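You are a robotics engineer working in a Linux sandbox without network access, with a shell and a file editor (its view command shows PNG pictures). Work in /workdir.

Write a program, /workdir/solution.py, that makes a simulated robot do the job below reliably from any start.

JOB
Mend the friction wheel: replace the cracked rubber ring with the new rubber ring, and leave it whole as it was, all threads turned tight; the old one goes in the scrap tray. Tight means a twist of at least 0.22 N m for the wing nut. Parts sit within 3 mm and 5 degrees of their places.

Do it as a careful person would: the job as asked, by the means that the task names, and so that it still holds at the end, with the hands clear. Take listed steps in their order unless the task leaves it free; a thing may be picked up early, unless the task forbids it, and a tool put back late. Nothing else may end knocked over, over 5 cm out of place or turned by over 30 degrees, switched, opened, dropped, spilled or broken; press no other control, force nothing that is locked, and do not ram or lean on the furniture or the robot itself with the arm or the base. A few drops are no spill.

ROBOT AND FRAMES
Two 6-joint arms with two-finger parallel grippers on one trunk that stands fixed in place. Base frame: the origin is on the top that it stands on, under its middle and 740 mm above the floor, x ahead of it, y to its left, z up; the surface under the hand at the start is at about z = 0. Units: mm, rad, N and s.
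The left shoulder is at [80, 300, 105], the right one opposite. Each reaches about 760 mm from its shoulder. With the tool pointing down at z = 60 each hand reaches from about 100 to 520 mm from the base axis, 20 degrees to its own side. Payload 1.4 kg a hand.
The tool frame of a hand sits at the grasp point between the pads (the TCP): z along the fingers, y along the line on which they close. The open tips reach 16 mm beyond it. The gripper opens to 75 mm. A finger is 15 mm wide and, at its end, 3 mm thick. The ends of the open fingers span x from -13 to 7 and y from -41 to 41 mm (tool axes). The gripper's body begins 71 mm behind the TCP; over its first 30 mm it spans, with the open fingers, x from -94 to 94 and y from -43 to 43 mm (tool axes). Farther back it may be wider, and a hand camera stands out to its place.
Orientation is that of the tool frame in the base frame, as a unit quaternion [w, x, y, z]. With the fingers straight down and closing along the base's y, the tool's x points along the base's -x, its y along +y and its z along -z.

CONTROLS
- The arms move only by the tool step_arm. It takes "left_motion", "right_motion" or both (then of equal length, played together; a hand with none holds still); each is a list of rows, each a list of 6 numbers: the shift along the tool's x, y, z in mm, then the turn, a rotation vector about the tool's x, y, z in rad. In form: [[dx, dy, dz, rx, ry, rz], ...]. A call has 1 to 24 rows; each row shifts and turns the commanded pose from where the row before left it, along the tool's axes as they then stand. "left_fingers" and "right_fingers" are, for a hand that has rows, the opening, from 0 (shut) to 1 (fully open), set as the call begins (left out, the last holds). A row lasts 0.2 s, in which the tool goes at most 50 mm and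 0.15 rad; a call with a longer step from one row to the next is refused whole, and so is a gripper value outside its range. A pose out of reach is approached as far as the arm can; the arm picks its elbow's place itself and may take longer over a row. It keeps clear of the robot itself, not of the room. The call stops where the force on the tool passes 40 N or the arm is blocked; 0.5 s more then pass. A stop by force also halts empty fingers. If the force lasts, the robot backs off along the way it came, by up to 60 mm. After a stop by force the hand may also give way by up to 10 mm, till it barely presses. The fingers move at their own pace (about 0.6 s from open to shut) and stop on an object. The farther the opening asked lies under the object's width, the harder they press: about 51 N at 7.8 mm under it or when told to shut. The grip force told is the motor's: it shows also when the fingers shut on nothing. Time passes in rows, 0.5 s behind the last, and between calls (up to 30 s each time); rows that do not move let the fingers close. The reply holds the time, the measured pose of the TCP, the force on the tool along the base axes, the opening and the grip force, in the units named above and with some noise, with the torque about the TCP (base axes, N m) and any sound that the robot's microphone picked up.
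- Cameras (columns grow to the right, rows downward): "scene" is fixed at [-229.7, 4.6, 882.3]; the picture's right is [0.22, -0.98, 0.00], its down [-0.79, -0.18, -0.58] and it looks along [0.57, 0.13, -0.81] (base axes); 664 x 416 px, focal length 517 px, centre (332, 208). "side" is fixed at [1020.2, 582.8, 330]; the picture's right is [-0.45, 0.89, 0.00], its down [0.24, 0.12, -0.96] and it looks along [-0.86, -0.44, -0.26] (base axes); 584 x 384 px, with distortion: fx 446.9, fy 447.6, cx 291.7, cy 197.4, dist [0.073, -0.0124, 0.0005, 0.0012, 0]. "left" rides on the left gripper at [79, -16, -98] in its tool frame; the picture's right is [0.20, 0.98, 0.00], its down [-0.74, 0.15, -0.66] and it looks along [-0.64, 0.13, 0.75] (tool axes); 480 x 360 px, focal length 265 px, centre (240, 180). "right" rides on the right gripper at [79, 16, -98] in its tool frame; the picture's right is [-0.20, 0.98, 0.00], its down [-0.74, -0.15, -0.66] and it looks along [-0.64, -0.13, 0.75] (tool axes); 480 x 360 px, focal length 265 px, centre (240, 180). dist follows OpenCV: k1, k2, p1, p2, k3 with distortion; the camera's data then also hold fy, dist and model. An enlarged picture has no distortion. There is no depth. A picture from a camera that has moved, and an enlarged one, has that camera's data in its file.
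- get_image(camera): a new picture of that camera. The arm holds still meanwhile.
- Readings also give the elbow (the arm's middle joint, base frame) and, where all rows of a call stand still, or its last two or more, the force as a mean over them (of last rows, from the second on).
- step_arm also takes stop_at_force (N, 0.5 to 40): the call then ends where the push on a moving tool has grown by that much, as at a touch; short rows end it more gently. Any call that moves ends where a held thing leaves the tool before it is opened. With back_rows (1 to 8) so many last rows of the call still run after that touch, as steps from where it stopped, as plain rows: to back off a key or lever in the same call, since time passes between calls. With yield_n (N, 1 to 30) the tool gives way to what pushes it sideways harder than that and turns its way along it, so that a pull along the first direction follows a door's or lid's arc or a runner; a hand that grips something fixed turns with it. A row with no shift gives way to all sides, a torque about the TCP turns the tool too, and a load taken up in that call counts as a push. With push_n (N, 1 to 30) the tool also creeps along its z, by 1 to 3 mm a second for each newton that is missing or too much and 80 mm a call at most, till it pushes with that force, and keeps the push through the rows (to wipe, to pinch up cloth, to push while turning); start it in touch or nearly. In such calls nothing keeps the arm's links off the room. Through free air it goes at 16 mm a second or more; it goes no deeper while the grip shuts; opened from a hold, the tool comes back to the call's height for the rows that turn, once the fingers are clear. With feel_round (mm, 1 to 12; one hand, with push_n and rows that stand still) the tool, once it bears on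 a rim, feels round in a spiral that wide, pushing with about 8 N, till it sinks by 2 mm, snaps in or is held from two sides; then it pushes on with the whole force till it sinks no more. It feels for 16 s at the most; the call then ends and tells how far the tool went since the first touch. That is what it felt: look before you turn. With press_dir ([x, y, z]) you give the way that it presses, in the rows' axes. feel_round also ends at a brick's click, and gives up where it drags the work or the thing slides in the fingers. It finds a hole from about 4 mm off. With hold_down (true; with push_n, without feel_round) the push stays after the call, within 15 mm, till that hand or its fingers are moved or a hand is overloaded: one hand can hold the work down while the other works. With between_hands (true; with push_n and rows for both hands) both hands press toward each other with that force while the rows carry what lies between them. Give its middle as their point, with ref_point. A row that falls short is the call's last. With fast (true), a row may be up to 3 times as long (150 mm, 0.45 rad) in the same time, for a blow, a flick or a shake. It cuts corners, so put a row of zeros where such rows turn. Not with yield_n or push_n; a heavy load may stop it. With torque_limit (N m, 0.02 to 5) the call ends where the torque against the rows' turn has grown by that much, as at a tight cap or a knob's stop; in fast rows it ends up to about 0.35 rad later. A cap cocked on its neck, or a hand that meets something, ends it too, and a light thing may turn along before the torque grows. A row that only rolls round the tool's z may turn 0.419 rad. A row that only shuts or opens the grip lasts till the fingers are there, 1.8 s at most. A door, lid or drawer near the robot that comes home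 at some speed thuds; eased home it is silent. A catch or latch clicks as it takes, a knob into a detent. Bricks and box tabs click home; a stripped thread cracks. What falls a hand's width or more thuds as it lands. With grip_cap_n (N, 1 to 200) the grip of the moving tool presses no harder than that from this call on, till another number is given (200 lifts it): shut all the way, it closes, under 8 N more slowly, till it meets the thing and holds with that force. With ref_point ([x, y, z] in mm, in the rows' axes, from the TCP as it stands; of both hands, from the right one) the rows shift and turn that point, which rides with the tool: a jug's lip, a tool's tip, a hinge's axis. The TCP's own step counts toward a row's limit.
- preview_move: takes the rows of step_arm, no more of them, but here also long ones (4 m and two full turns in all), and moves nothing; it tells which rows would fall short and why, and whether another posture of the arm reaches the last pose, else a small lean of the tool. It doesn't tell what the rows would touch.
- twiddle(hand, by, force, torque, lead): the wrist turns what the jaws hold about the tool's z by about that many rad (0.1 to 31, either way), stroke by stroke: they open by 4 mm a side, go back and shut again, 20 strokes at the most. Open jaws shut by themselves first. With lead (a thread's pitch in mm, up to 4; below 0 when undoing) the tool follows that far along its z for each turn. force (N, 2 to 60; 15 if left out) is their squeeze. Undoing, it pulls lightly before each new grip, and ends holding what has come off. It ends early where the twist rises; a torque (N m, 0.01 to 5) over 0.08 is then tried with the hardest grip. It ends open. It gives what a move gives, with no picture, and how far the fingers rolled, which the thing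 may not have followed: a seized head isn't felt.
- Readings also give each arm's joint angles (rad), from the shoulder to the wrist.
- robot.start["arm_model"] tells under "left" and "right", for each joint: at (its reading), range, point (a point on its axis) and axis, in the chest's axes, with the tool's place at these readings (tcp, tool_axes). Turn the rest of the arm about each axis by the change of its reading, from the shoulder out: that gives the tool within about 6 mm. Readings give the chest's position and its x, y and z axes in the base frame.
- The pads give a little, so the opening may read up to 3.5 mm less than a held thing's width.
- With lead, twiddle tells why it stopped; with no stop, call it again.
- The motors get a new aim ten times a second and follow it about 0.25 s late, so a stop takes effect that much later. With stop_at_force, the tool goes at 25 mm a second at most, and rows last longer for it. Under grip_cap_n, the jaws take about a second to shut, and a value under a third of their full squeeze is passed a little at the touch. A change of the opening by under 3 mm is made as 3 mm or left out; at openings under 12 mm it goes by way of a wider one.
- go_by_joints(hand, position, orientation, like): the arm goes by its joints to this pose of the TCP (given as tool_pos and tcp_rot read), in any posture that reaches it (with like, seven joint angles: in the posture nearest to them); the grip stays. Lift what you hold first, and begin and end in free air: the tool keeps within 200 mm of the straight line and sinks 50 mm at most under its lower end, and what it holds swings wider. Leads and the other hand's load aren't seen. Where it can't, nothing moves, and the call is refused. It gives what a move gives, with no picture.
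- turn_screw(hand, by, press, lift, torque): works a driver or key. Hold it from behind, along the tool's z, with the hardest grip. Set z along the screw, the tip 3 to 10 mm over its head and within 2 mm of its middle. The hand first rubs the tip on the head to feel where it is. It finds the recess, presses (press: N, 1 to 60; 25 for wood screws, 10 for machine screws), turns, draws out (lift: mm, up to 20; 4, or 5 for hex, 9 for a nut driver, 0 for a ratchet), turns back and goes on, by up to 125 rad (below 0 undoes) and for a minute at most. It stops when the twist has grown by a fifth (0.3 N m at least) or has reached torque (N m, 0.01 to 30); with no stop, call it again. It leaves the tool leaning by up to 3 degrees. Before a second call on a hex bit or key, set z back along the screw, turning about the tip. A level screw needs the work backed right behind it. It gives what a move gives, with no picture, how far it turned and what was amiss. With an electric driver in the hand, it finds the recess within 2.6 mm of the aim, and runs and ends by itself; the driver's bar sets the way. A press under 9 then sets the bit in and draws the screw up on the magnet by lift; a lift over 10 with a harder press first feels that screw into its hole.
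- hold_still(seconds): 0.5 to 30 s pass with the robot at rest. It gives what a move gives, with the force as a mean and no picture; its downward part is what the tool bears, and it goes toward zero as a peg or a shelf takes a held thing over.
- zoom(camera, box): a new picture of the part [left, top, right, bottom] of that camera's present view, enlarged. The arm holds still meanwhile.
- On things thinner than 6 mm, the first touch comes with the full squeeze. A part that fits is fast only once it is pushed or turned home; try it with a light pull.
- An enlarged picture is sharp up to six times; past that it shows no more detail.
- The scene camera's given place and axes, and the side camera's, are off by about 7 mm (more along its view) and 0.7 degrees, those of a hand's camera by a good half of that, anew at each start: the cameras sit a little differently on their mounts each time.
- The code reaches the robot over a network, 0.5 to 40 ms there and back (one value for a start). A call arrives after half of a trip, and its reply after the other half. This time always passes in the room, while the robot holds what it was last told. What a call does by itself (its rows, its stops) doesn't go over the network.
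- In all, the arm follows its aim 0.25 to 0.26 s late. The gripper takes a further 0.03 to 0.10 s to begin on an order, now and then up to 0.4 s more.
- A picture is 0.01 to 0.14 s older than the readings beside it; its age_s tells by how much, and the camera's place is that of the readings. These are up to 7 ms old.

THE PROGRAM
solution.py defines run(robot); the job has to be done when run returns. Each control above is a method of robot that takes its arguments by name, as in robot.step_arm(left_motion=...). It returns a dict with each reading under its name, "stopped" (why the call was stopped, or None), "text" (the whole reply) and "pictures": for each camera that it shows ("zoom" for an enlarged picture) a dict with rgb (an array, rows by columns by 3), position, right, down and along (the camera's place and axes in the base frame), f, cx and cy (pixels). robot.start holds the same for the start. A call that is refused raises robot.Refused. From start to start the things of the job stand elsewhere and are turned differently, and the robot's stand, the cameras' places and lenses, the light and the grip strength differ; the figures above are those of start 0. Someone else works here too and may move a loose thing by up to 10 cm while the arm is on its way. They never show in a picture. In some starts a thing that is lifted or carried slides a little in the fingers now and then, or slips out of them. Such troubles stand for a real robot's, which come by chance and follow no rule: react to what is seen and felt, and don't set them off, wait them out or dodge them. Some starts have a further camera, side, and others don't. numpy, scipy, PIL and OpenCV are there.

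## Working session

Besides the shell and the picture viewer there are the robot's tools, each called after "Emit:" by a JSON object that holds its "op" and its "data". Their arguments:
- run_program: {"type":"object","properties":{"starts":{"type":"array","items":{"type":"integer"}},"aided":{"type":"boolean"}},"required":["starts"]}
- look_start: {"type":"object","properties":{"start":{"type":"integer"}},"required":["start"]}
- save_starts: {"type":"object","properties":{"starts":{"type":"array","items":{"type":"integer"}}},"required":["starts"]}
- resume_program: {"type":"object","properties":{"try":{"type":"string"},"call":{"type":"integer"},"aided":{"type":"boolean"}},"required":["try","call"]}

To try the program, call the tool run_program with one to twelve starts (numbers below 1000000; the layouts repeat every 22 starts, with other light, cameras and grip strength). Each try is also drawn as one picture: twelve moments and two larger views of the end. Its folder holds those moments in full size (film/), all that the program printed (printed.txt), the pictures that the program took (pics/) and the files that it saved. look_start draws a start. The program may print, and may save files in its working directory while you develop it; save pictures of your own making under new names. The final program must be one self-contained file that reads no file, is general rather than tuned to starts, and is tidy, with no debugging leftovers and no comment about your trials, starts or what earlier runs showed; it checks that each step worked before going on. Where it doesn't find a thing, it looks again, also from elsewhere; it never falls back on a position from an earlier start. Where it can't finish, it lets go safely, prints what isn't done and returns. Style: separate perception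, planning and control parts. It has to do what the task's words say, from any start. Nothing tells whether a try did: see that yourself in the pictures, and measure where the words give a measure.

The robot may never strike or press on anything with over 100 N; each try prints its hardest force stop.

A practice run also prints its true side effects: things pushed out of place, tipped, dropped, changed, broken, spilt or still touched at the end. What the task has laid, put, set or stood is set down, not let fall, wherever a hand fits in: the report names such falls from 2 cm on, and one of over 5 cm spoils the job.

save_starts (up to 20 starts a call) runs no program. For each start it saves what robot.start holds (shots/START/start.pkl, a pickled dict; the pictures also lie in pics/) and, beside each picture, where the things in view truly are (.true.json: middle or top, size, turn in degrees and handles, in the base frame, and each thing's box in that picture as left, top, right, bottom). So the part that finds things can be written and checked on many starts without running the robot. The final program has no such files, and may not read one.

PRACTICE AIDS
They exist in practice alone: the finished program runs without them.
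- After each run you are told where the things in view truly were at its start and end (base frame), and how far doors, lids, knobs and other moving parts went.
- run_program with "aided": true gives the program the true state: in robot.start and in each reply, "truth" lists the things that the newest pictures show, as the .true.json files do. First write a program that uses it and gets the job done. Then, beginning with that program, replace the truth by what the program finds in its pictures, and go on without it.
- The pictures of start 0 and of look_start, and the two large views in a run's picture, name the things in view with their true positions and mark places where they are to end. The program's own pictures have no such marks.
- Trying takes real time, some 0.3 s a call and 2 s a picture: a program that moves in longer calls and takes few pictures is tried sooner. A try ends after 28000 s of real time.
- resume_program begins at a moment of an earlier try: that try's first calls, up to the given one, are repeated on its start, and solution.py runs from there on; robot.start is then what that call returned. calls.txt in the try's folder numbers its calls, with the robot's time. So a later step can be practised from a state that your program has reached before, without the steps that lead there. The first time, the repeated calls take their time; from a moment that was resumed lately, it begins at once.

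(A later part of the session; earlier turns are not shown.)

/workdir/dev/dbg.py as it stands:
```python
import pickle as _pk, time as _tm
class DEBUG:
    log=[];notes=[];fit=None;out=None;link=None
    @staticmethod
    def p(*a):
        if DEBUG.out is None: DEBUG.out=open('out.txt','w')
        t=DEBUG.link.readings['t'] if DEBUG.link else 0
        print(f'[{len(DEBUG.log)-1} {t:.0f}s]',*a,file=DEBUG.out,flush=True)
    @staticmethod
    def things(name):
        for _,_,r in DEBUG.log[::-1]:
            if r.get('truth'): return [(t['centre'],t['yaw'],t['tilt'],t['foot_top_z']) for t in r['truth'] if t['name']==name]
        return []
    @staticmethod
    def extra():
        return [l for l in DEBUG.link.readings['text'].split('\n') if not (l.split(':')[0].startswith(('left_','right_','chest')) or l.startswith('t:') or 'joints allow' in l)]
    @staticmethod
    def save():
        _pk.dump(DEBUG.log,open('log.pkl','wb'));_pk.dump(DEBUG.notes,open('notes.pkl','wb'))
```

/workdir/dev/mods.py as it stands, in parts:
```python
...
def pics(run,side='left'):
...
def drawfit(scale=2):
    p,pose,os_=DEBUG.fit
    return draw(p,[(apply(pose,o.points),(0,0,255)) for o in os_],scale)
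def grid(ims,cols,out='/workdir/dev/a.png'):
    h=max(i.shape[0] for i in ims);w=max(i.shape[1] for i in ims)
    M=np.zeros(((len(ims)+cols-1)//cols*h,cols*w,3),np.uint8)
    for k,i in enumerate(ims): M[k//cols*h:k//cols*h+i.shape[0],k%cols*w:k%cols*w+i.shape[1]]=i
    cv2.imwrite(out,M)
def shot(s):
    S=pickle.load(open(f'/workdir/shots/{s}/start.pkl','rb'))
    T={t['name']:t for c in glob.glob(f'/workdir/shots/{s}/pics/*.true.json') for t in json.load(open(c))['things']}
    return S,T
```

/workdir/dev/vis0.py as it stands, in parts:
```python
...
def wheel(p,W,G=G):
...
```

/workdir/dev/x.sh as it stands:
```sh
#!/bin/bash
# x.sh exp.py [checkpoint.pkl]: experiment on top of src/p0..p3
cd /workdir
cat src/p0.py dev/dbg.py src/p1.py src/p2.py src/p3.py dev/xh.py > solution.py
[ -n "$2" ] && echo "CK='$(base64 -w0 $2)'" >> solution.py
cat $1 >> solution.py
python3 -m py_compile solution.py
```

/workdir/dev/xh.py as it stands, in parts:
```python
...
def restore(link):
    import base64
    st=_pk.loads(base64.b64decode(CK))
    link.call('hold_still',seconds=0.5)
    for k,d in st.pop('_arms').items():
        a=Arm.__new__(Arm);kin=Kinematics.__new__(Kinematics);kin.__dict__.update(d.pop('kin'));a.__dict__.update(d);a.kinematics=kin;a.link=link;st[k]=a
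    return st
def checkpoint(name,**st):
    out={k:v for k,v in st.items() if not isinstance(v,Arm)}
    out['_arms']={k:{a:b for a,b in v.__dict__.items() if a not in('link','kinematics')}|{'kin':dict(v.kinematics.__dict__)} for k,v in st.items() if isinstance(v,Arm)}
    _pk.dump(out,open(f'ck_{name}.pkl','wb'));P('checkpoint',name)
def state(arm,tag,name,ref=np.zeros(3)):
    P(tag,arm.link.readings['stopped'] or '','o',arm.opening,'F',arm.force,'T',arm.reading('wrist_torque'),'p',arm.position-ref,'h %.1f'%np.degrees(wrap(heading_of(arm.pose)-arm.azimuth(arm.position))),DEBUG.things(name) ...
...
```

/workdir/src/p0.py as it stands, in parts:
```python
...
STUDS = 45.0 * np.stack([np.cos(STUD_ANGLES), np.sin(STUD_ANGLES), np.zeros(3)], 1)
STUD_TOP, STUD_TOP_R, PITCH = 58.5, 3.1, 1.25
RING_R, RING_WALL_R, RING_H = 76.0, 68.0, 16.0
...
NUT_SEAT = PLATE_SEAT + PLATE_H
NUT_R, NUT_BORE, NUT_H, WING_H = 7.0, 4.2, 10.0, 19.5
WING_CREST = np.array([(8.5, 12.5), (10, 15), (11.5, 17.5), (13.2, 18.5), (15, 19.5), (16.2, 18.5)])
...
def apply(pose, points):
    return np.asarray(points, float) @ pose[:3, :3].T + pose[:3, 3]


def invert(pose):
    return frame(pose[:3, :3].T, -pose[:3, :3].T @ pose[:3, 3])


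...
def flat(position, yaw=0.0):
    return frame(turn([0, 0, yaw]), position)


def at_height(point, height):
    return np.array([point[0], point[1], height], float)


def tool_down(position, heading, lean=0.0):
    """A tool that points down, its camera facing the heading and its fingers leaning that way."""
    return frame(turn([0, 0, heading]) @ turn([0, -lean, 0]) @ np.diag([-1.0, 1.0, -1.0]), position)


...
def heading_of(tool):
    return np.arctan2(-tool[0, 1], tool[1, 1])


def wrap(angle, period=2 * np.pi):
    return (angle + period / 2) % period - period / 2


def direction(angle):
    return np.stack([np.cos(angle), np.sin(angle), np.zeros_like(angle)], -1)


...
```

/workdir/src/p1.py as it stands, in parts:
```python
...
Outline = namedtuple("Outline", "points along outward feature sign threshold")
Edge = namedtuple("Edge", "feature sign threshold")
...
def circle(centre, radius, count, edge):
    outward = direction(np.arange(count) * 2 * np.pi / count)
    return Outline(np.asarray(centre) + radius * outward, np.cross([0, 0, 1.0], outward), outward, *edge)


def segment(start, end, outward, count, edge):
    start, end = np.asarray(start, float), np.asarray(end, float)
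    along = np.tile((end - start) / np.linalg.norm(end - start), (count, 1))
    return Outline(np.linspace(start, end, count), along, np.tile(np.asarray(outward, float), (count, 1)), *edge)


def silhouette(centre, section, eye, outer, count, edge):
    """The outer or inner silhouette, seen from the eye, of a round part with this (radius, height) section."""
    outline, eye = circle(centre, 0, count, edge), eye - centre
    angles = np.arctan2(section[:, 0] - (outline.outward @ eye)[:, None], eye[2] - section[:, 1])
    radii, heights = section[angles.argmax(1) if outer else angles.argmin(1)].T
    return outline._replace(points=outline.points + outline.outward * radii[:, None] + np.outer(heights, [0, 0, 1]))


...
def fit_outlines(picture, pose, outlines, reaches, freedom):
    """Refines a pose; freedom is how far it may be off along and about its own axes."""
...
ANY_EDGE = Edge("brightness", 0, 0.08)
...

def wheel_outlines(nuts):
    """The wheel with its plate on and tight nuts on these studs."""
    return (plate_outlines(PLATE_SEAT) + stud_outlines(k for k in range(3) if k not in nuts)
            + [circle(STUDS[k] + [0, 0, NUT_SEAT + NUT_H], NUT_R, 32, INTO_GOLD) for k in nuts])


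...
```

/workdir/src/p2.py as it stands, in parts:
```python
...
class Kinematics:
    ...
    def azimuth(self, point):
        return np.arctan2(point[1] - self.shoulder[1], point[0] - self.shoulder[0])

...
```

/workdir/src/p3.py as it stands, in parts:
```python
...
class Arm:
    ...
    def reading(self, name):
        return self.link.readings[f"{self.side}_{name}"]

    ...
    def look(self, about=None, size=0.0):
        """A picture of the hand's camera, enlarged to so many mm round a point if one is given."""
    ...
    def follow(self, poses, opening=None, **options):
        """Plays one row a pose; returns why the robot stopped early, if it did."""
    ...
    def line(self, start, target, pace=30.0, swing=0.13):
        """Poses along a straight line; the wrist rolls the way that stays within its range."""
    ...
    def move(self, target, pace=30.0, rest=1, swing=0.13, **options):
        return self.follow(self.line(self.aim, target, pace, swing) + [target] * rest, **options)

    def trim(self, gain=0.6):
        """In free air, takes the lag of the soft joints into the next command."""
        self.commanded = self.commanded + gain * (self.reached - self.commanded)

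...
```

View /workdir/dev/a.png

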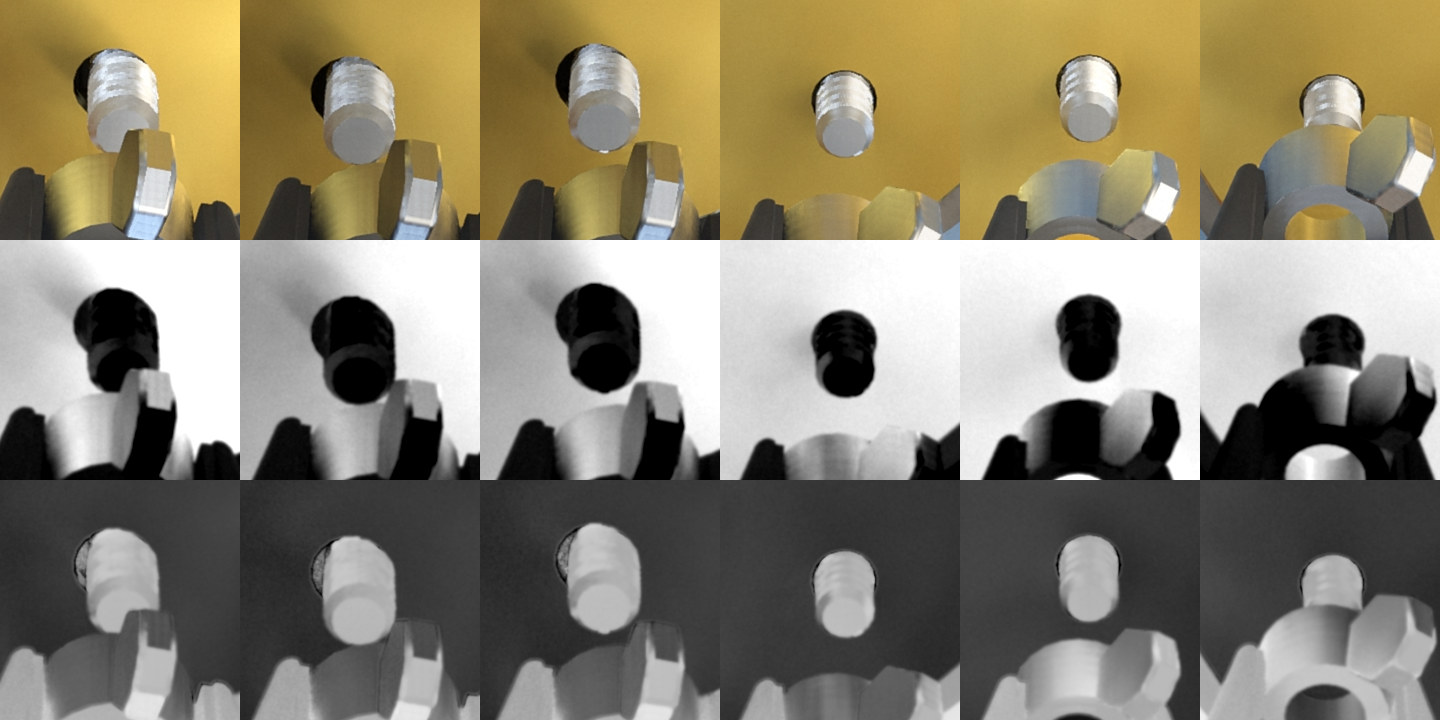

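```bash
cd /workdir && python3 - <<'E'
s=open('src/p0.py').read()
s=s.replace("NUT_R, NUT_BORE, NUT_H, WING_H = 7.0, 4.2, 10.0, 19.5","NUT_R, NUT_BORE, NUT_H, WING_H = 6.8, 4.3, 10.0, 19.5")
s=s.replace("STUD_TOP, STUD_TOP_R, PITCH = 58.5, 3.1, 1.25","STUD_R, STUD_TOP, STUD_TOP_R, PITCH = 4.0, 58.5, 3.1, 1.25\nSTUD_HEAD = np.array([(STUD_R, 57.4), (STUD_TOP_R, STUD_TOP)])")
open('src/p0.py','w').write(s)
s=open('src/p1.py').read()
s=s.replace('''def wheel_outlines(nuts):''','''def stud_head_outlines(stud, eye):
    """The flanks and the far side of a stud's head, against the plate."""
    edge, away = Edge("blueness", -1, 0.08), direction(np.arctan2(*(stud - eye)[1::-1]))
    head = silhouette(stud, STUD_HEAD, eye, True, 48, edge)
    far = head.outward @ away > 0
    sides = np.outer([1, -1], np.cross(away, [0, 0, 1]))
    return [Outline(head.points[far], head.along[far], head.outward[far], *edge)] + [
        segment(at_height(stud + STUD_R * side, STUD_TOP - 5), at_height(stud + STUD_R * side, STUD_TOP - 1), side, 6, edge)
        for side in sides]


def wheel_outlines(nuts):''')
open('src/p1.py','w').write(s)
E
cd dev && python3 - <<'E'
from mods import *
st=pickle.load(open('/workdir/runs/012_start14/ck_hov.pkl','rb'));W=st['wheel'];held=st['held']
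C=pics('013_start14');D=pics('012_start14');E=pics('008_start14')
ims=[]
for p,k in [(c,0) for c in C]+[(D[3],0),(D[3],2),(E[2],0),(E[6],1)]:
    f=fit_outlines(p,W,stud_head_outlines(STUDS[k],apply(invert(W),p.eye)),[p.focal/60,p.focal/150+1,2],[2,2,0,0,0,0])
    print(apply(f.pose,STUDS[k])-apply(W,STUDS[k]),f.support,f.seen);ims.append(drawfit(1))
grid(ims,4)
outl=[circle((0,0,NUT_H),NUT_R,60,ANY_EDGE),circle((0,0,NUT_H),NUT_BORE,40,ANY_EDGE)]
for p in D[4:8]+[E[1],E[5],E[9]]:
    f=fit_outlines(p,p.tool@held,outl,[30,15,6,2],[3,0.3,3,0,0,0]);print((invert(p.tool)@f.pose)[:3,3],f.support,f.seen)
E
cd /workdir; cat > dev/x10.py <<'E'
def main(link):
    S=restore(link);arm,wheel,spots,held=S['arm'],S['wheel'],S['spots'],S['held'];c=wheel[:3,3]
    def nutnear():
        p=arm.position+[11,-3,0]
        return min(DEBUG.things('wing nut'),key=lambda t:np.linalg.norm(np.array(t[0][:2])-p[:2]))
    k=0
    s=apply(wheel,STUDS[k])+[-0.2,1.2,0];az=arm.azimuth(s)
    T=lambda h,hd:tool_down(s+[0,0,h+19],az+hd)
    h=56;end=-np.radians(110)
    for i in range(18):
        start=end+np.pi
        up,back=T(h+20,end),T(h+20,start)
        arm.follow([arm.aim,up]+arm.line(up,back,swing=0.42)+[T(h+10,start),T(h,start),T(h,start)],opening=30,fast=True);state(arm,'back',nutnear,s+[0,0,h+19])
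        arm.trim()
        end=start-np.pi;h2=max(48.5,h-0.625)
        r=arm.follow([T(h,start)]*2+arm.line(T(h,start),T(h2,end),swing=0.3),opening=0,fast=True,torque_limit=0.12);state(arm,'fwd',nutnear,s+[0,0,h2+19])
        h=h2
        if r: break
    arm.look(apply(arm.pose,[0,0,16]),20)
    checkpoint('snug',**S)
    hd=wrap(heading_of(arm.pose)-az)
    for i in range(40):
        hd-=0.1
        if hd<-2.0: break
        r=arm.move(T(h,hd),rest=0);state(arm,'more %.0f'%np.degrees(hd),nutnear,s+[0,0,h+19])
    arm.look(apply(arm.pose,[0,0,16]),20)
E
dev/x.sh dev/x10.py runs/012_start14/ck_started.pkl
```

```text
[-0.09  0.37  0.  ] [8 4 6] [24  6  6]
[0.51 1.66 0.  ] [24  5  4] [24  6  6]
[-0.31  0.14  0.  ] [20  3  6] [24  6  6]
[0.44 0.17 0.  ] [7 6 5] [24  6  6]
[0.53 1.38 0.  ] [18  5  5] [24  6  6]
[0.31 1.19 0.  ] [8 5 5] [24  6  6]
[-0.96 -1.87  0.  ] [16  6  6] [24  6  6]
[-1.89 -0.86  0.  ] [24  6  6] [24  6  6]
[-0.08  0.57  0.  ] [16  4  6] [24  6  6]
[-2.29 -1.03  0.  ] [17  6  6] [24  6  6]
[ 0.34  0.01 17.93] [23 34] [38 40]
[ 0.5  -0.05 17.68] [21 35] [38 40]
[ 0.11  0.05 18.3 ] [27 33] [38 40]
[ 0.01  0.07 18.14] [28 29] [38 40]
[ 0.91 -0.19 15.57] [ 8 33] [32 40]
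[ 2.62 -0.23 19.32] [19 40] [32 40]
[ 3.91 -0.23 17.54] [15 33] [36 40]
```

Emit:
{"op": "resume_program", "data": {"try": "012_start14", "call": 320, "aided": true}}

```text
start 14: the program ran to its end; ended at 577 s after 35 calls; force stops 0; side effects: fw nut2 is still touched; picture: runs/014_start14/film.png
truly, at the start (base frame, mm): new rubber ring middle [207.0, -81.0, 8.0], turned 91.0 degrees; clamp plate middle [332.0, 92.0, 56.0], turned -135.0 degrees; wing nut middle [301.0, 60.0, 59.0], turned -135.0 degrees; wing nut middle [376.0, 80.0, 59.0], turned -135.0 degrees; wing nut middle [321.0, 135.0, 59.0], turned -135.0 degrees; cracked rubber ring middle [332.0, 92.0, 38.0], turned -135.0 degrees; scrap top [599.0, 260.0, 4.0], turned -146.0 degrees; scrap tray middle [599.0, 260.0, 15.0], turned -146.0 degrees; leaflet middle [624.0, -67.0, 133.0], turned -137.0 degrees
truly, at the end (base frame, mm): new rubber ring middle [333.0, 91.0, 38.0], turned 118.0 degrees; clamp plate middle [333.0, 92.0, 56.0], turned -135.0 degrees; wing nut middle [381.0, 223.0, 10.0], turned -32.0 degrees; wing nut middle [318.0, 232.0, 10.0], turned -34.0 degrees; wing nut middle [321.0, 135.0, 60.0], turned 56.0 degrees; cracked rubber ring middle [595.0, 256.0, 12.0], turned -91.0 degrees; scrap top [599.0, 260.0, 4.0], turned -146.0 degrees; scrap tray middle [599.0, 260.0, 15.0], turned -146.0 degrees; leaflet middle [624.0, -67.0, 133.0], turned -137.0 degrees
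```

```bash
cd /workdir && cut -c1-330 runs/014_start14/out.txt
```

```text
[2 503s] back  o 30.2 F [ 0.4 -0.1  0.3] T [0.02, 0.02, -0.03] p [-0.2  -0.86  0.81] h 70.3 ([321.0, 135.0, 66.0], -144.0, 0, [56.0, 76.0]) 
[3 507s] fwd  o 14.8 F [ 1.8 -1.9  4.9] T [0.06, 0.09, 0.05] p [2.38 0.72 1.15] h -109.9 ([321.0, 135.0, 65.0], 37.0, 0, [55.0, 75.0]) 
[4 511s] back  o 29.8 F [-0.6  0.1  0.4] T [0.02, 0.02, 0.0] p [ 0.92 -1.57  1.64] h 70.1 ([321.0, 135.0, 65.0], 37.0, 0, [55.0, 75.0]) 
[5 514s] fwd  o 15.0 F [ 0.1 -0.5  2.7] T [0.09, 0.13, 0.07] p [ 1.73 -0.03  0.99] h -109.7 ([321.0, 135.0, 64.0], -142.0, 0, [54.0, 74.0]) 
[6 517s] back  o 30.0 F [0.6 0.2 0.5] T [0.03, -0.02, -0.04] p [-0.24  0.86 -0.13] h 69.9 ([321.0, 135.0, 64.0], -141.0, 0, [54.0, 74.0]) 
[7 522s] fwd  o 14.8 F [ 1.6 -2.1  3. ] T [0.03, 0.14, 0.05] p [1.5  0.35 1.09] h -109.4 ([321.0, 135.0, 64.0], 40.0, 0, [54.0, 74.0]) 
[8 525s] back  o 30.0 F [-0.2 -0.1  0.1] T [0.02, 0.03, -0.02] p [ 0.04  0.04 -0.46] h 70.1 ([321.0, 135.0, 64.0], 41.0, 0, [54.0, 74.0]) 
[9 529s] fwd  o 15.3 F [ 0.2 -1.1  1.8] T [-0.06, -0.01, 0.08] p [ 1.2  -0.02  0.23] h -109.5 ([321.0, 135.0, 63.0], -138.0, 0, [53.0, 73.0]) 
[10 532s] back  o 30.2 F [-0.3 -0.4  1.4] T [0.0, 0.01, -0.02] p [ 0.09 -0.58  1.28] h 70.0 ([321.0, 135.0, 63.0], -138.0, 0, [53.0, 73.0]) 
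[11 536s] fwd  o 14.7 F [-0.6  1.1  0.5] T [-0.02, 0.05, 0.07] p [1.71 0.29 1.09] h -109.8 ([321.0, 135.0, 63.0], 45.0, 0, [53.0, 73.0]) 
[12 540s] back  o 29.7 F [ 0.3 -0.6  0.9] T [0.04, 0.0, 0.03] p [ 1.11  0.47 -0.69] h 70.0 ([321.0, 135.0, 63.0], 45.0, 0, [53.0, 73.0]) 
[13 544s] fwd  o 15.1 F [ 0.6 -0.7 -0.6] T [-0.05, 0.03, 0.02] p [ 0.42 -0.86  0.39] h -109.3 ([321.0, 135.0, 62.0], -132.0, 0, [52.0, 72.0]) 
[14 548s] back  o 30.1 F [-1.4 -0.4  0.2] T [0.01, 0.01, 0.0] p [ 0.05 -0.35  0.93] h 70.0 ([321.0, 135.0, 62.0], -132.0, 0, [52.0, 72.0]) 
[15 551s] fwd  o 13.9 F [ 1.6 -1.5  3.5] T [0.11, 0.31, 0.06] p [1.59 0.08 1.41] h -109.5 ([321.0, 135.0, 61.0], 59.0, 0, [51.0, 71.0]) 
[16 554s] back  o 30.0 F [-0.9 -0.6 -0.5] T [0.02, 0.03, 0.01] p [-0.68 -0.26 -0.1 ] h 70.3 ([321.0, 135.0, 61.0], 60.0, 0, [51.0, 71.0]) 
[17 559s] fwd  o 14.0 F [ 2.3 -1.   2.1] T [0.01, 0.29, 0.05] p [2.24 0.35 1.29] h -109.7 ([321.0, 135.0, 61.0], -121.0, 0, [51.0, 71.0]) 
[18 563s] back  o 30.0 F [0.  0.1 1. ] T [0.0, 0.02, -0.04] p [0.03 0.11 0.51] h 70.0 ([321.0, 135.0, 61.0], -120.0, 0, [51.0, 71.0]) 
[19 566s] fwd stopped in row 10 (left hand): the torque grew by the amount asked; the commanded pose is now the measured one o 14.1 F [-0.2  0.  -1.3] T [0.02, 0.15, -0.06] p [0.41 0.45 0.99] h -33.2 ([321.0, 135.0, 60.0], 136.0, 0, [50.0, 70.0]) ['stopped in row 10 (left hand): the torque grew by the amount asked; the commanded
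[20 566s] checkpoint snug
[21 567s] more -39  o 14.1 F [1.1 0.6 2.3] T [-0.21, 0.07, 0.05] p [ 0.62 -0.76  0.98] h -37.8 ([321.0, 135.0, 60.0], 131.0, 0, [50.0, 70.0]) 
[22 568s] more -45  o 14.1 F [ 2.6  0.3 -0.1] T [-0.23, 0.23, 0.0] p [ 0.67 -0.79  1.19] h -43.5 ([321.0, 135.0, 60.0], 125.0, 0, [50.0, 70.0]) 
[23 568s] more -50  o 14.1 F [ 3.1 -0.4  1.8] T [-0.1, 0.29, 0.05] p [ 0.89 -0.57  1.5 ] h -49.5 ([321.0, 135.0, 60.0], 119.0, 0, [50.0, 70.0]) 
[24 569s] more -56  o 14.1 F [2.3 0.2 2.3] T [-0.08, 0.29, 0.03] p [ 0.86 -0.63  1.4 ] h -54.8 ([321.0, 135.0, 60.0], 114.0, 0, [50.0, 70.0]) 
[25 570s] more -62  o 14.1 F [2.5 0.1 1.8] T [-0.09, 0.35, 0.02] p [ 0.84 -0.78  1.52] h -60.9 ([321.0, 135.0, 60.0], 108.0, 0, [50.0, 70.0]) 
[26 571s] more -67  o 14.1 F [ 2.2 -0.8  1.3] T [0.14, 0.11, -0.02] p [ 0.64 -0.87  1.3 ] h -66.5 ([321.0, 135.0, 60.0], 102.0, 0, [50.0, 70.0]) 
[27 572s] more -73  o 14.1 F [1.4 0.9 0.1] T [-0.09, 0.14, 0.04] p [ 0.8  -0.4   1.28] h -72.2 ([321.0, 135.0, 60.0], 97.0, 0, [50.0, 70.0]) 
[28 572s] more -79  o 14.1 F [ 2.8 -1.7  1.4] T [0.06, 0.4, 0.05] p [ 1.04 -0.51  1.27] h -78.1 ([321.0, 135.0, 60.0], 91.0, 0, [50.0, 70.0]) 
[29 573s] more -85  o 14.1 F [0.  0.4 1.5] T [0.15, 0.18, 0.05] p [1.21 0.24 0.99] h -84.0 ([321.0, 135.0, 60.0], 85.0, 0, [50.0, 70.0]) 
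[30 574s] more -90  o 14.1 F [ 1.  -1.6  3. ] T [0.23, 0.15, 0.04] p [1.49 0.22 1.15] h -89.5 ([321.0, 135.0, 60.0], 79.0, 0, [50.0, 70.0]) 
[31 575s] more -96  o 14.1 F [ 1.7 -0.8  3.1] T [0.13, 0.35, 0.04] p [ 0.96 -0.57  1.18] h -95.3 ([321.0, 135.0, 60.0], 73.0, 0, [50.0, 70.0]) 
[32 575s] more -102  o 14.1 F [ 3.1 -0.1  1.8] T [0.08, 0.34, 0.06] p [ 0.98 -0.59  1.22] h -101.0 ([321.0, 135.0, 60.0], 68.0, 0, [50.0, 70.0]) 
[33 576s] more -108  o 14.1 F [0.  0.  4.7] T [-0.06, 0.11, 0.09] p [1.71 0.05 0.9 ] h -106.8 ([321.0, 135.0, 60.0], 62.0, 0, [50.0, 70.0]) 
[34 577s] more -113  o 14.0 F [ 1.2 -1.5  2. ] T [0.04, 0.24, 0.09] p [ 1.5  -0.43  1.14] h -112.5 ([321.0, 135.0, 60.0], 56.0, 0, [50.0, 70.0]) 
[35 577s] real 117.04792475700378
```

```bash
cd /workdir; tail -17 runs/014_start14/calls.txt | head -4; cat > dev/x11.py <<'E'
def main(link):
    S=restore(link);arm,wheel,spots=S['arm'],S['wheel'],S['spots'];c=wheel[:3,3]
    def nutnear():
        p=arm.position+[11,-3,0]
        return min(DEBUG.things('wing nut'),key=lambda t:np.linalg.norm(np.array(t[0][:2])-p[:2]))
    k=0
    s=apply(wheel,STUDS[k])+[-0.2,1.2,0];az=arm.azimuth(s)
    T=lambda h,hd:tool_down(s+[0,0,h+19],az+hd)
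    h=49.5;hd=wrap(heading_of(arm.pose)-az)
    for i in range(5):
        while hd>-1.5:
            tq=arm.reading('wrist_torque')[2]
            hd-=0.3 if abs(tq)<0.11 else 0.1
            r=arm.move(T(h,hd),rest=0);state(arm,'more %.0f'%np.degrees(hd),nutnear,s+[0,0,h+19])
            if r or abs(arm.reading('wrist_torque')[2])>1.2: break
        arm.look(apply(arm.pose,[0,0,16]),20)
        if r or abs(arm.reading('wrist_torque')[2])>1.2 or 'crack' in ' '.join(x[2].get('text','') for x in DEBUG.log): break
        end=wrap(heading_of(arm.pose)-az);hd=end+np.pi;h=48.5
        up,back=T(h+20,end),T(h+20,hd)
        arm.follow([arm.aim,up]+arm.line(up,back,swing=0.42)+[T(h+10,hd),T(h,hd),T(h,hd)],opening=30,fast=True);state(arm,'back',nutnear,s+[0,0,h+19])
        arm.trim();arm.follow([T(h,hd)]*3,opening=0)
E
dev/x.sh dev/x11.py runs/014_start14/ck_snug.pkl
```

```text
339 566.0 s step_arm
340 566.0 s zoom
341 566.8 s step_arm
342 567.7 s step_arm
```

Emit:
{"op": "resume_program", "data": {"try": "014_start14", "call": 340, "aided": true}}

```text
start 14: the program ran to its end; ended at 636 s after 61 calls; force stops 0; side effects: fw nut2 is still touched; picture: runs/015_start14/film.png
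truly, at the start (base frame, mm): new rubber ring middle [207.0, -81.0, 8.0], turned 91.0 degrees; clamp plate middle [332.0, 92.0, 56.0], turned -135.0 degrees; wing nut middle [301.0, 60.0, 59.0], turned -135.0 degrees; wing nut middle [376.0, 80.0, 59.0], turned -135.0 degrees; wing nut middle [321.0, 135.0, 59.0], turned -135.0 degrees; cracked rubber ring middle [332.0, 92.0, 38.0], turned -135.0 degrees; scrap top [599.0, 260.0, 4.0], turned -146.0 degrees; scrap tray middle [599.0, 260.0, 15.0], turned -146.0 degrees; leaflet middle [624.0, -67.0, 133.0], turned -137.0 degrees
truly, at the end (base frame, mm): new rubber ring middle [333.0, 91.0, 38.0], turned 118.0 degrees; clamp plate middle [333.0, 92.0, 56.0], turned -135.0 degrees; wing nut middle [381.0, 223.0, 10.0], turned -32.0 degrees; wing nut middle [318.0, 232.0, 10.0], turned -34.0 degrees; wing nut middle [321.0, 135.0, 58.0], turned -125.0 degrees; cracked rubber ring middle [595.0, 256.0, 12.0], turned -91.0 degrees; scrap top [599.0, 260.0, 4.0], turned -146.0 degrees; scrap tray middle [599.0, 260.0, 15.0], turned -146.0 degrees; leaflet middle [624.0, -67.0, 133.0], turned -137.0 degrees
```

```bash
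cd /workdir && cut -c1-250 runs/015_start14/out.txt | sed 's/(\[321.0, 135.0,//'
```

```text
[2 568s] more -50  o 14.1 F [-1.   2.4  0. ] T [-0.21, -0.04, 0.03] p [ 0.26 -0.58  1.97] h -49.2  60.0], 120.0, 0, [50.0, 70.0]) 
[3 569s] more -67  o 14.1 F [ 2.  -0.6  4.3] T [-0.15, 0.23, 0.02] p [ 0.93 -0.59  1.93] h -66.6  60.0], 102.0, 0, [50.0, 70.0]) 
[4 571s] more -85  o 14.1 F [ 1.8 -0.4  3.2] T [-0.02, 0.3, 0.06] p [ 0.96 -0.71  2.12] h -83.9  60.0], 85.0, 0, [50.0, 70.0]) 
[5 572s] more -102  o 14.1 F [ 2.1 -0.2  2. ] T [0.07, 0.26, 0.08] p [ 0.97 -0.79  2.1 ] h -100.8  60.0], 68.0, 0, [50.0, 70.0]) 
[7 575s] back  o 30.1 F [ 0.3 -0.6  0.6] T [-0.04, 0.02, -0.02] p [-0.95 -2.02  1.01] h 79.6  60.0], 73.0, 0, [50.0, 70.0]) 
[9 578s] more 62  o 14.4 F [-1.  -0.4  0.6] T [0.01, 0.1, 0.03] p [-1.83 -0.88  0.87] h 63.4  60.0], 51.0, 0, [50.0, 70.0]) 
[10 579s] more 45  o 14.4 F [-1.6  0.6  0.5] T [-0.12, -0.03, 0.02] p [-2.45 -0.92  1.07] h 46.0  60.0], 33.0, 0, [50.0, 70.0]) 
[11 580s] more 28  o 14.4 F [ 1.2 -0.5  1.8] T [0.06, 0.08, 0.03] p [-2.15 -0.3   1.18] h 29.0  60.0], 17.0, 0, [50.0, 70.0]) 
[12 581s] more 10  o 14.4 F [-2.8  1.5  0.2] T [0.04, -0.17, 0.05] p [-2.02  0.78  1.07] h 11.6  60.0], -1.0, 0, [50.0, 70.0]) 
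[13 582s] more -7  o 14.4 F [-2.9  3.   0.2] T [-0.22, 0.03, 0.04] p [-1.54  1.19  1.25] h -5.8  60.0], -18.0, 0, [50.0, 70.0]) 
[14 584s] more -24  o 14.4 F [2.1 0.1 3.6] T [-0.26, 0.09, 0.04] p [-0.63  1.37  1.78] h -23.1  60.0], -35.0, 0, [50.0, 70.0]) 
[15 585s] more -41  o 14.4 F [ 1.  -1.2  3.3] T [0.16, 0.07, 0.06] p [-0.07  1.54  1.93] h -40.3  60.0], -52.0, 0, [50.0, 70.0]) 
[16 586s] more -58  o 14.4 F [ 0.2 -1.2  1.6] T [-0.23, 0.1, 0.06] p [0.92 1.66 1.99] h -57.6  60.0], -69.0, 0, [50.0, 70.0]) 
[17 587s] more -76  o 14.4 F [ 1.7 -1.3  0.8] T [0.05, -0.06, 0.06] p [1.51 1.37 1.51] h -74.7  60.0], -86.0, 0, [50.0, 70.0]) 
[18 588s] more -93  o 14.4 F [-0.4  0.4  6. ] T [-0.17, 0.0, 0.07] p [2.39 1.12 1.2 ] h -91.9  60.0], -103.0, 0, [50.0, 70.0]) 
[20 592s] back  o 30.4 F [-0.4  0.3  0.4] T [-0.01, 0.0, -0.04] p [ 0.08 -0.57  0.79] h 88.6  60.0], -95.0, 0, [50.0, 70.0]) 
[22 594s] more 71  o 14.3 F [-2.5 -0.4 -0.4] T [0.12, 0.03, 0.08] p [-0.01  0.16  0.44] h 72.2  60.0], -119.0, 0, [50.0, 70.0]) 
[23 595s] more 54  o 14.3 F [ 1.1 -0.8  1.7] T [-0.04, -0.01, 0.04] p [-0.61 -0.53  0.74] h 55.1  59.0], -136.0, 0, [49.0, 69.0]) 
[24 596s] more 37  o 14.3 F [-1.8 -1.4  0.3] T [0.21, 0.09, 0.07] p [-0.07  0.18  0.97] h 38.3  59.0], -153.0, 0, [49.0, 69.0]) 
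[25 598s] more 20  o 14.3 F [0.6 1.  0.8] T [0.2, 0.0, 0.07] p [-0.61  0.05  1.08] h 21.0  59.0], -170.0, 0, [49.0, 69.0]) 
[26 599s] more 3  o 14.3 F [-0.8  1.4 -0.5] T [-0.06, 0.06, 0.02] p [-0.56  0.1   1.19] h 3.7  59.0], 173.0, 0, [49.0, 69.0]) 
[27 600s] more -15  o 14.3 F [-1.8  0.3 -0.5] T [0.07, -0.2, 0.06] p [-0.08  0.84  1.51] h -13.5  59.0], 156.0, 0, [49.0, 69.0]) 
[28 601s] more -32  o 14.3 F [ 3.  -1.6  3.6] T [0.05, 0.32, 0.04] p [0.45 0.16 1.65] h -30.9  59.0], 138.0, 0, [49.0, 69.0]) 
[29 602s] more -49  o 14.3 F [ 1.9 -1.2  2.1] T [-0.16, 0.15, 0.05] p [ 0.62 -0.13  1.69] h -48.1  59.0], 121.0, 0, [49.0, 69.0]) 
[30 604s] more -66  o 14.3 F [ 0.4  0.4 -0.5] T [0.06, 0.15, 0.04] p [ 0.88 -0.18  1.45] h -65.5  59.0], 104.0, 0, [49.0, 69.0]) 
[31 605s] more -83  o 14.3 F [ 1.3 -0.7  2.4] T [-0.09, 0.0, 0.08] p [1.02 0.09 1.49] h -82.5  59.0], 86.0, 0, [49.0, 69.0]) 
[32 606s] more -101  o 14.3 F [ 1.1 -0.1  2.2] T [-0.13, 0.06, 0.04] p [1.32 0.38 1.28] h -100.1  59.0], 69.0, 0, [49.0, 69.0]) 
[34 609s] back  o 30.2 F [-0.5  0.9  0.7] T [0.02, 0.01, 0.01] p [0.87 0.23 1.02] h 80.1  59.0], 76.0, 0, [49.0, 69.0]) 
[36 612s] more 63  o 14.4 F [-2.1  0.1 -0.1] T [0.1, -0.13, 0.08] p [-0.24 -0.14 -0.27] h 64.3  59.0], 52.0, 0, [49.0, 69.0]) 
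[37 613s] more 46  o 14.3 F [-1.9  1.3 -0.8] T [-0.11, -0.19, 0.05] p [-0.27 -0.35 -0.02] h 46.8  59.0], 35.0, 0, [49.0, 69.0]) 
[38 614s] more 29  o 14.3 F [0.1 1.2 0.5] T [0.04, 0.09, 0.03] p [-0.25 -0.29 -0.04] h 29.9  59.0], 18.0, 0, [49.0, 69.0]) 
[39 615s] more 11  o 14.3 F [-2.5  2.9 -0.3] T [-0.1, -0.09, 0.08] p [-0.16 -0.28  0.22] h 12.3  59.0], 1.0, 0, [49.0, 69.0]) 
[40 616s] more -6  o 14.3 F [ 0.7 -2.4  3.6] T [0.2, 0.0, 0.08] p [ 0.51 -0.96  0.7 ] h -4.8  59.0], -16.0, 0, [49.0, 69.0]) 
[41 618s] more -23  o 14.3 F [ 0.2  1.  -0.3] T [-0.19, 0.0, 0.07] p [ 0.43 -0.67  0.51] h -21.8  59.0], -33.0, 0, [49.0, 69.0]) 
[42 619s] more -40  o 14.3 F [ 0.8 -0.5  4.8] T [-0.03, 0.01, 0.1] p [ 0.42 -0.88  0.3 ] h -39.0  59.0], -50.0, 0, [49.0, 69.0]) 
[43 620s] more -57  o 14.3 F [ 1.3 -0.7  1.8] T [-0.14, 0.14, 0.11] p [ 0.92 -0.57  0.64] h -56.0  58.0], -67.0, 0, [48.0, 68.0]) 
[44 621s] more -63  o 14.4 F [ 0.   2.  -0.3] T [-0.18, 0.24, 0.11] p [ 0.75 -0.44  0.53] h -61.2  58.0], -72.0, 0, [48.0, 68.0]) 
[45 622s] more -69  o 14.4 F [ 1.2 -0.9  2.8] T [-0.2, 0.19, 0.18] p [ 0.85 -0.54  0.61] h -66.4  58.0], -77.0, 0, [48.0, 68.0]) 
[46 622s] more -75  o 14.4 F [-1.  -1.8  2.5] T [0.07, -0.07, 0.23] p [ 0.92 -0.85  0.69] h -71.6  58.0], -82.0, 0, [48.0, 68.0]) 
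[47 623s] more -80  o 14.4 F [1.8 0.9 2.9] T [-0.13, 0.35, 0.4] p [ 0.67 -0.83  0.63] h -76.7  58.0], -87.0, 0, [48.0, 68.0]) 
[48 624s] more -86  o 14.6 F [ 1.7 -0.4  3.3] T [-0.17, 0.26, 0.43] p [ 0.8  -1.02  0.55] h -81.9  58.0], -92.0, 0, [48.0, 68.0]) 
[50 627s] back  o 29.5 F [-0.4 -0.3  0.5] T [-0.02, 0.02, 0.03] p [-1.06 -0.65  0.77] h 98.2  58.0], -92.0, 0, [48.0, 68.0]) 
[52 629s] more 92  o 14.0 F [-1.4 -1.4  0.7] T [-0.11, -0.3, 0.51] p [-0.52 -0.24  0.29] h 95.5  58.0], -95.0, 0, [48.0, 68.0]) 
[53 630s] more 87  o 14.0 F [-4.5  1.2  0.9] T [-0.22, -0.61, 0.79] p [-0.87 -0.59 -0.03] h 90.3  58.0], -100.0, 0, [48.0, 68.0]) 
[54 631s] more 81  o 14.1 F [-2.7 -0.1  0.3] T [-0.09, -0.48, 0.71] p [-0.91 -0.87  0.18] h 85.9  58.0], -104.0, 0, [48.0, 68.0]) 
[55 632s] more 75  o 14.1 F [-3.7  0.1  0. ] T [-0.32, -0.44, 0.81] p [-1.4  -1.21  0.29] h 80.8  58.0], -109.0, 0, [48.0, 68.0]) 
[56 632s] more 69  o 14.1 F [-1.6 -1.2  0.4] T [-0.34, -0.43, 1.09] p [-1.5  -1.18  0.63] h 75.9  58.0], -113.0, 0, [48.0, 68.0]) 
[57 633s] more 64  o 14.4 F [-2.1 -0.6  0.7] T [-0.35, -0.51, 1.15] p [-1.47 -1.17  0.52] h 70.7  58.0], -117.0, 0, [48.0, 68.0]) 
[58 634s] more 58  o 14.7 F [-4.5  1.3  0.2] T [-0.48, -0.41, 1.1] p [-2.22 -1.37  0.82] h 66.0  58.0], -121.0, 0, [48.0, 68.0]) 
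[59 635s] more 52  o 16.0 F [-4.5  1.2  0.2] T [-0.54, -0.51, 1.17] p [-2.91 -0.77  0.87] h 60.1  58.0], -123.0, 0, [48.0, 68.0]) 
[60 636s] more 46  o 16.8 F [-6.2  1.6  0.2] T [-0.43, -0.47, 1.29] p [-2.96 -0.24  0.84] h 55.2  58.0], -125.0, 0, [48.0, 68.0]) 
[61 636s] real 136.44030022621155
```

```bash
cd /workdir/dev && python3 - <<'E'
from mods import *
L=pickle.load(open('/workdir/runs/015_start14/log.pkl','rb'))
print(set(l.split(':')[0] for x in L[1:] for l in x[2]['text'].split('\n')))
ims=[]
for s in range(22):
    S,T=shot(s)
    im=np.full((400,320,3),255,np.uint8);sc=0.3
    uv=lambda p:(int(160-p[1]*sc*0.85),int(360-p[0]*sc*0.85*1.3/1.3))
    uv=lambda p:(int(170-p[1]*0.25),int(330-p[0]*0.25))
    def box(t,col):
        c=np.array(t['centre']);sz=np.array(t['size']);P=apply(flat(c,np.radians(t['yaw'])),np.array([[1,1,0],[1,-1,0],[-1,-1,0],[-1,1,0]])*sz/2)
        cv2.polylines(im,[np.array([uv(p) for p in P])],True,col,1)
    if s==0: print(T['leaflet'])
    if 'leaflet' in T: box(T['leaflet'],(0,0,0))
    if 'scrap tray' in T: box(T['scrap tray'],(0,0,255))
    cv2.circle(im,uv(T['clamp plate']['centre']),19,(0,180,220),2)
    if 'new rubber ring' in T: cv2.circle(im,uv(T['new rubber ring']['centre']),19,(0,0,0),2)
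    for y in(300,-300):
        cv2.circle(im,uv((60,y)),15,(200,0,0),1);cv2.circle(im,uv((400,y)),3,(200,0,0),-1)
    cv2.circle(im,uv((0,0)),12,(200,0,0),1);cv2.putText(im,str(s),(5,90),0,0.7,(0,0,0),2)
    ims.append(im[60:360])
grid(ims,6)
E
```

```text
{'left_wrist_torque', 'right_finger_force', 'right_mean force', 'left_joint angles', 'left_contact_force', '4.62 times; it has an f, cx and cy of its own', 'right_wrist_torque', 'left_finger_force', 'chest position', 'right_tcp_rot', 'right_elbow', 'right_contact_force', 't', 'chest axes', 'right_tool_pos', 'left_mean force', 'left_tcp_rot', "left joints allow a turn about the tool's z of", 'right_joint angles', 'left_elbow', 'right_opening', 'left_opening', 'left_tool_pos'}
{'name': 'leaflet', 'centre': [606.0, -34.0, 133.0], 'size': [420.0, 193.0, 265.0], 'yaw': -135.0, 'tilt': 0, 'foot_top_z': [0.0, 265.0], 'box': [0, 218, 60, 360]}
```

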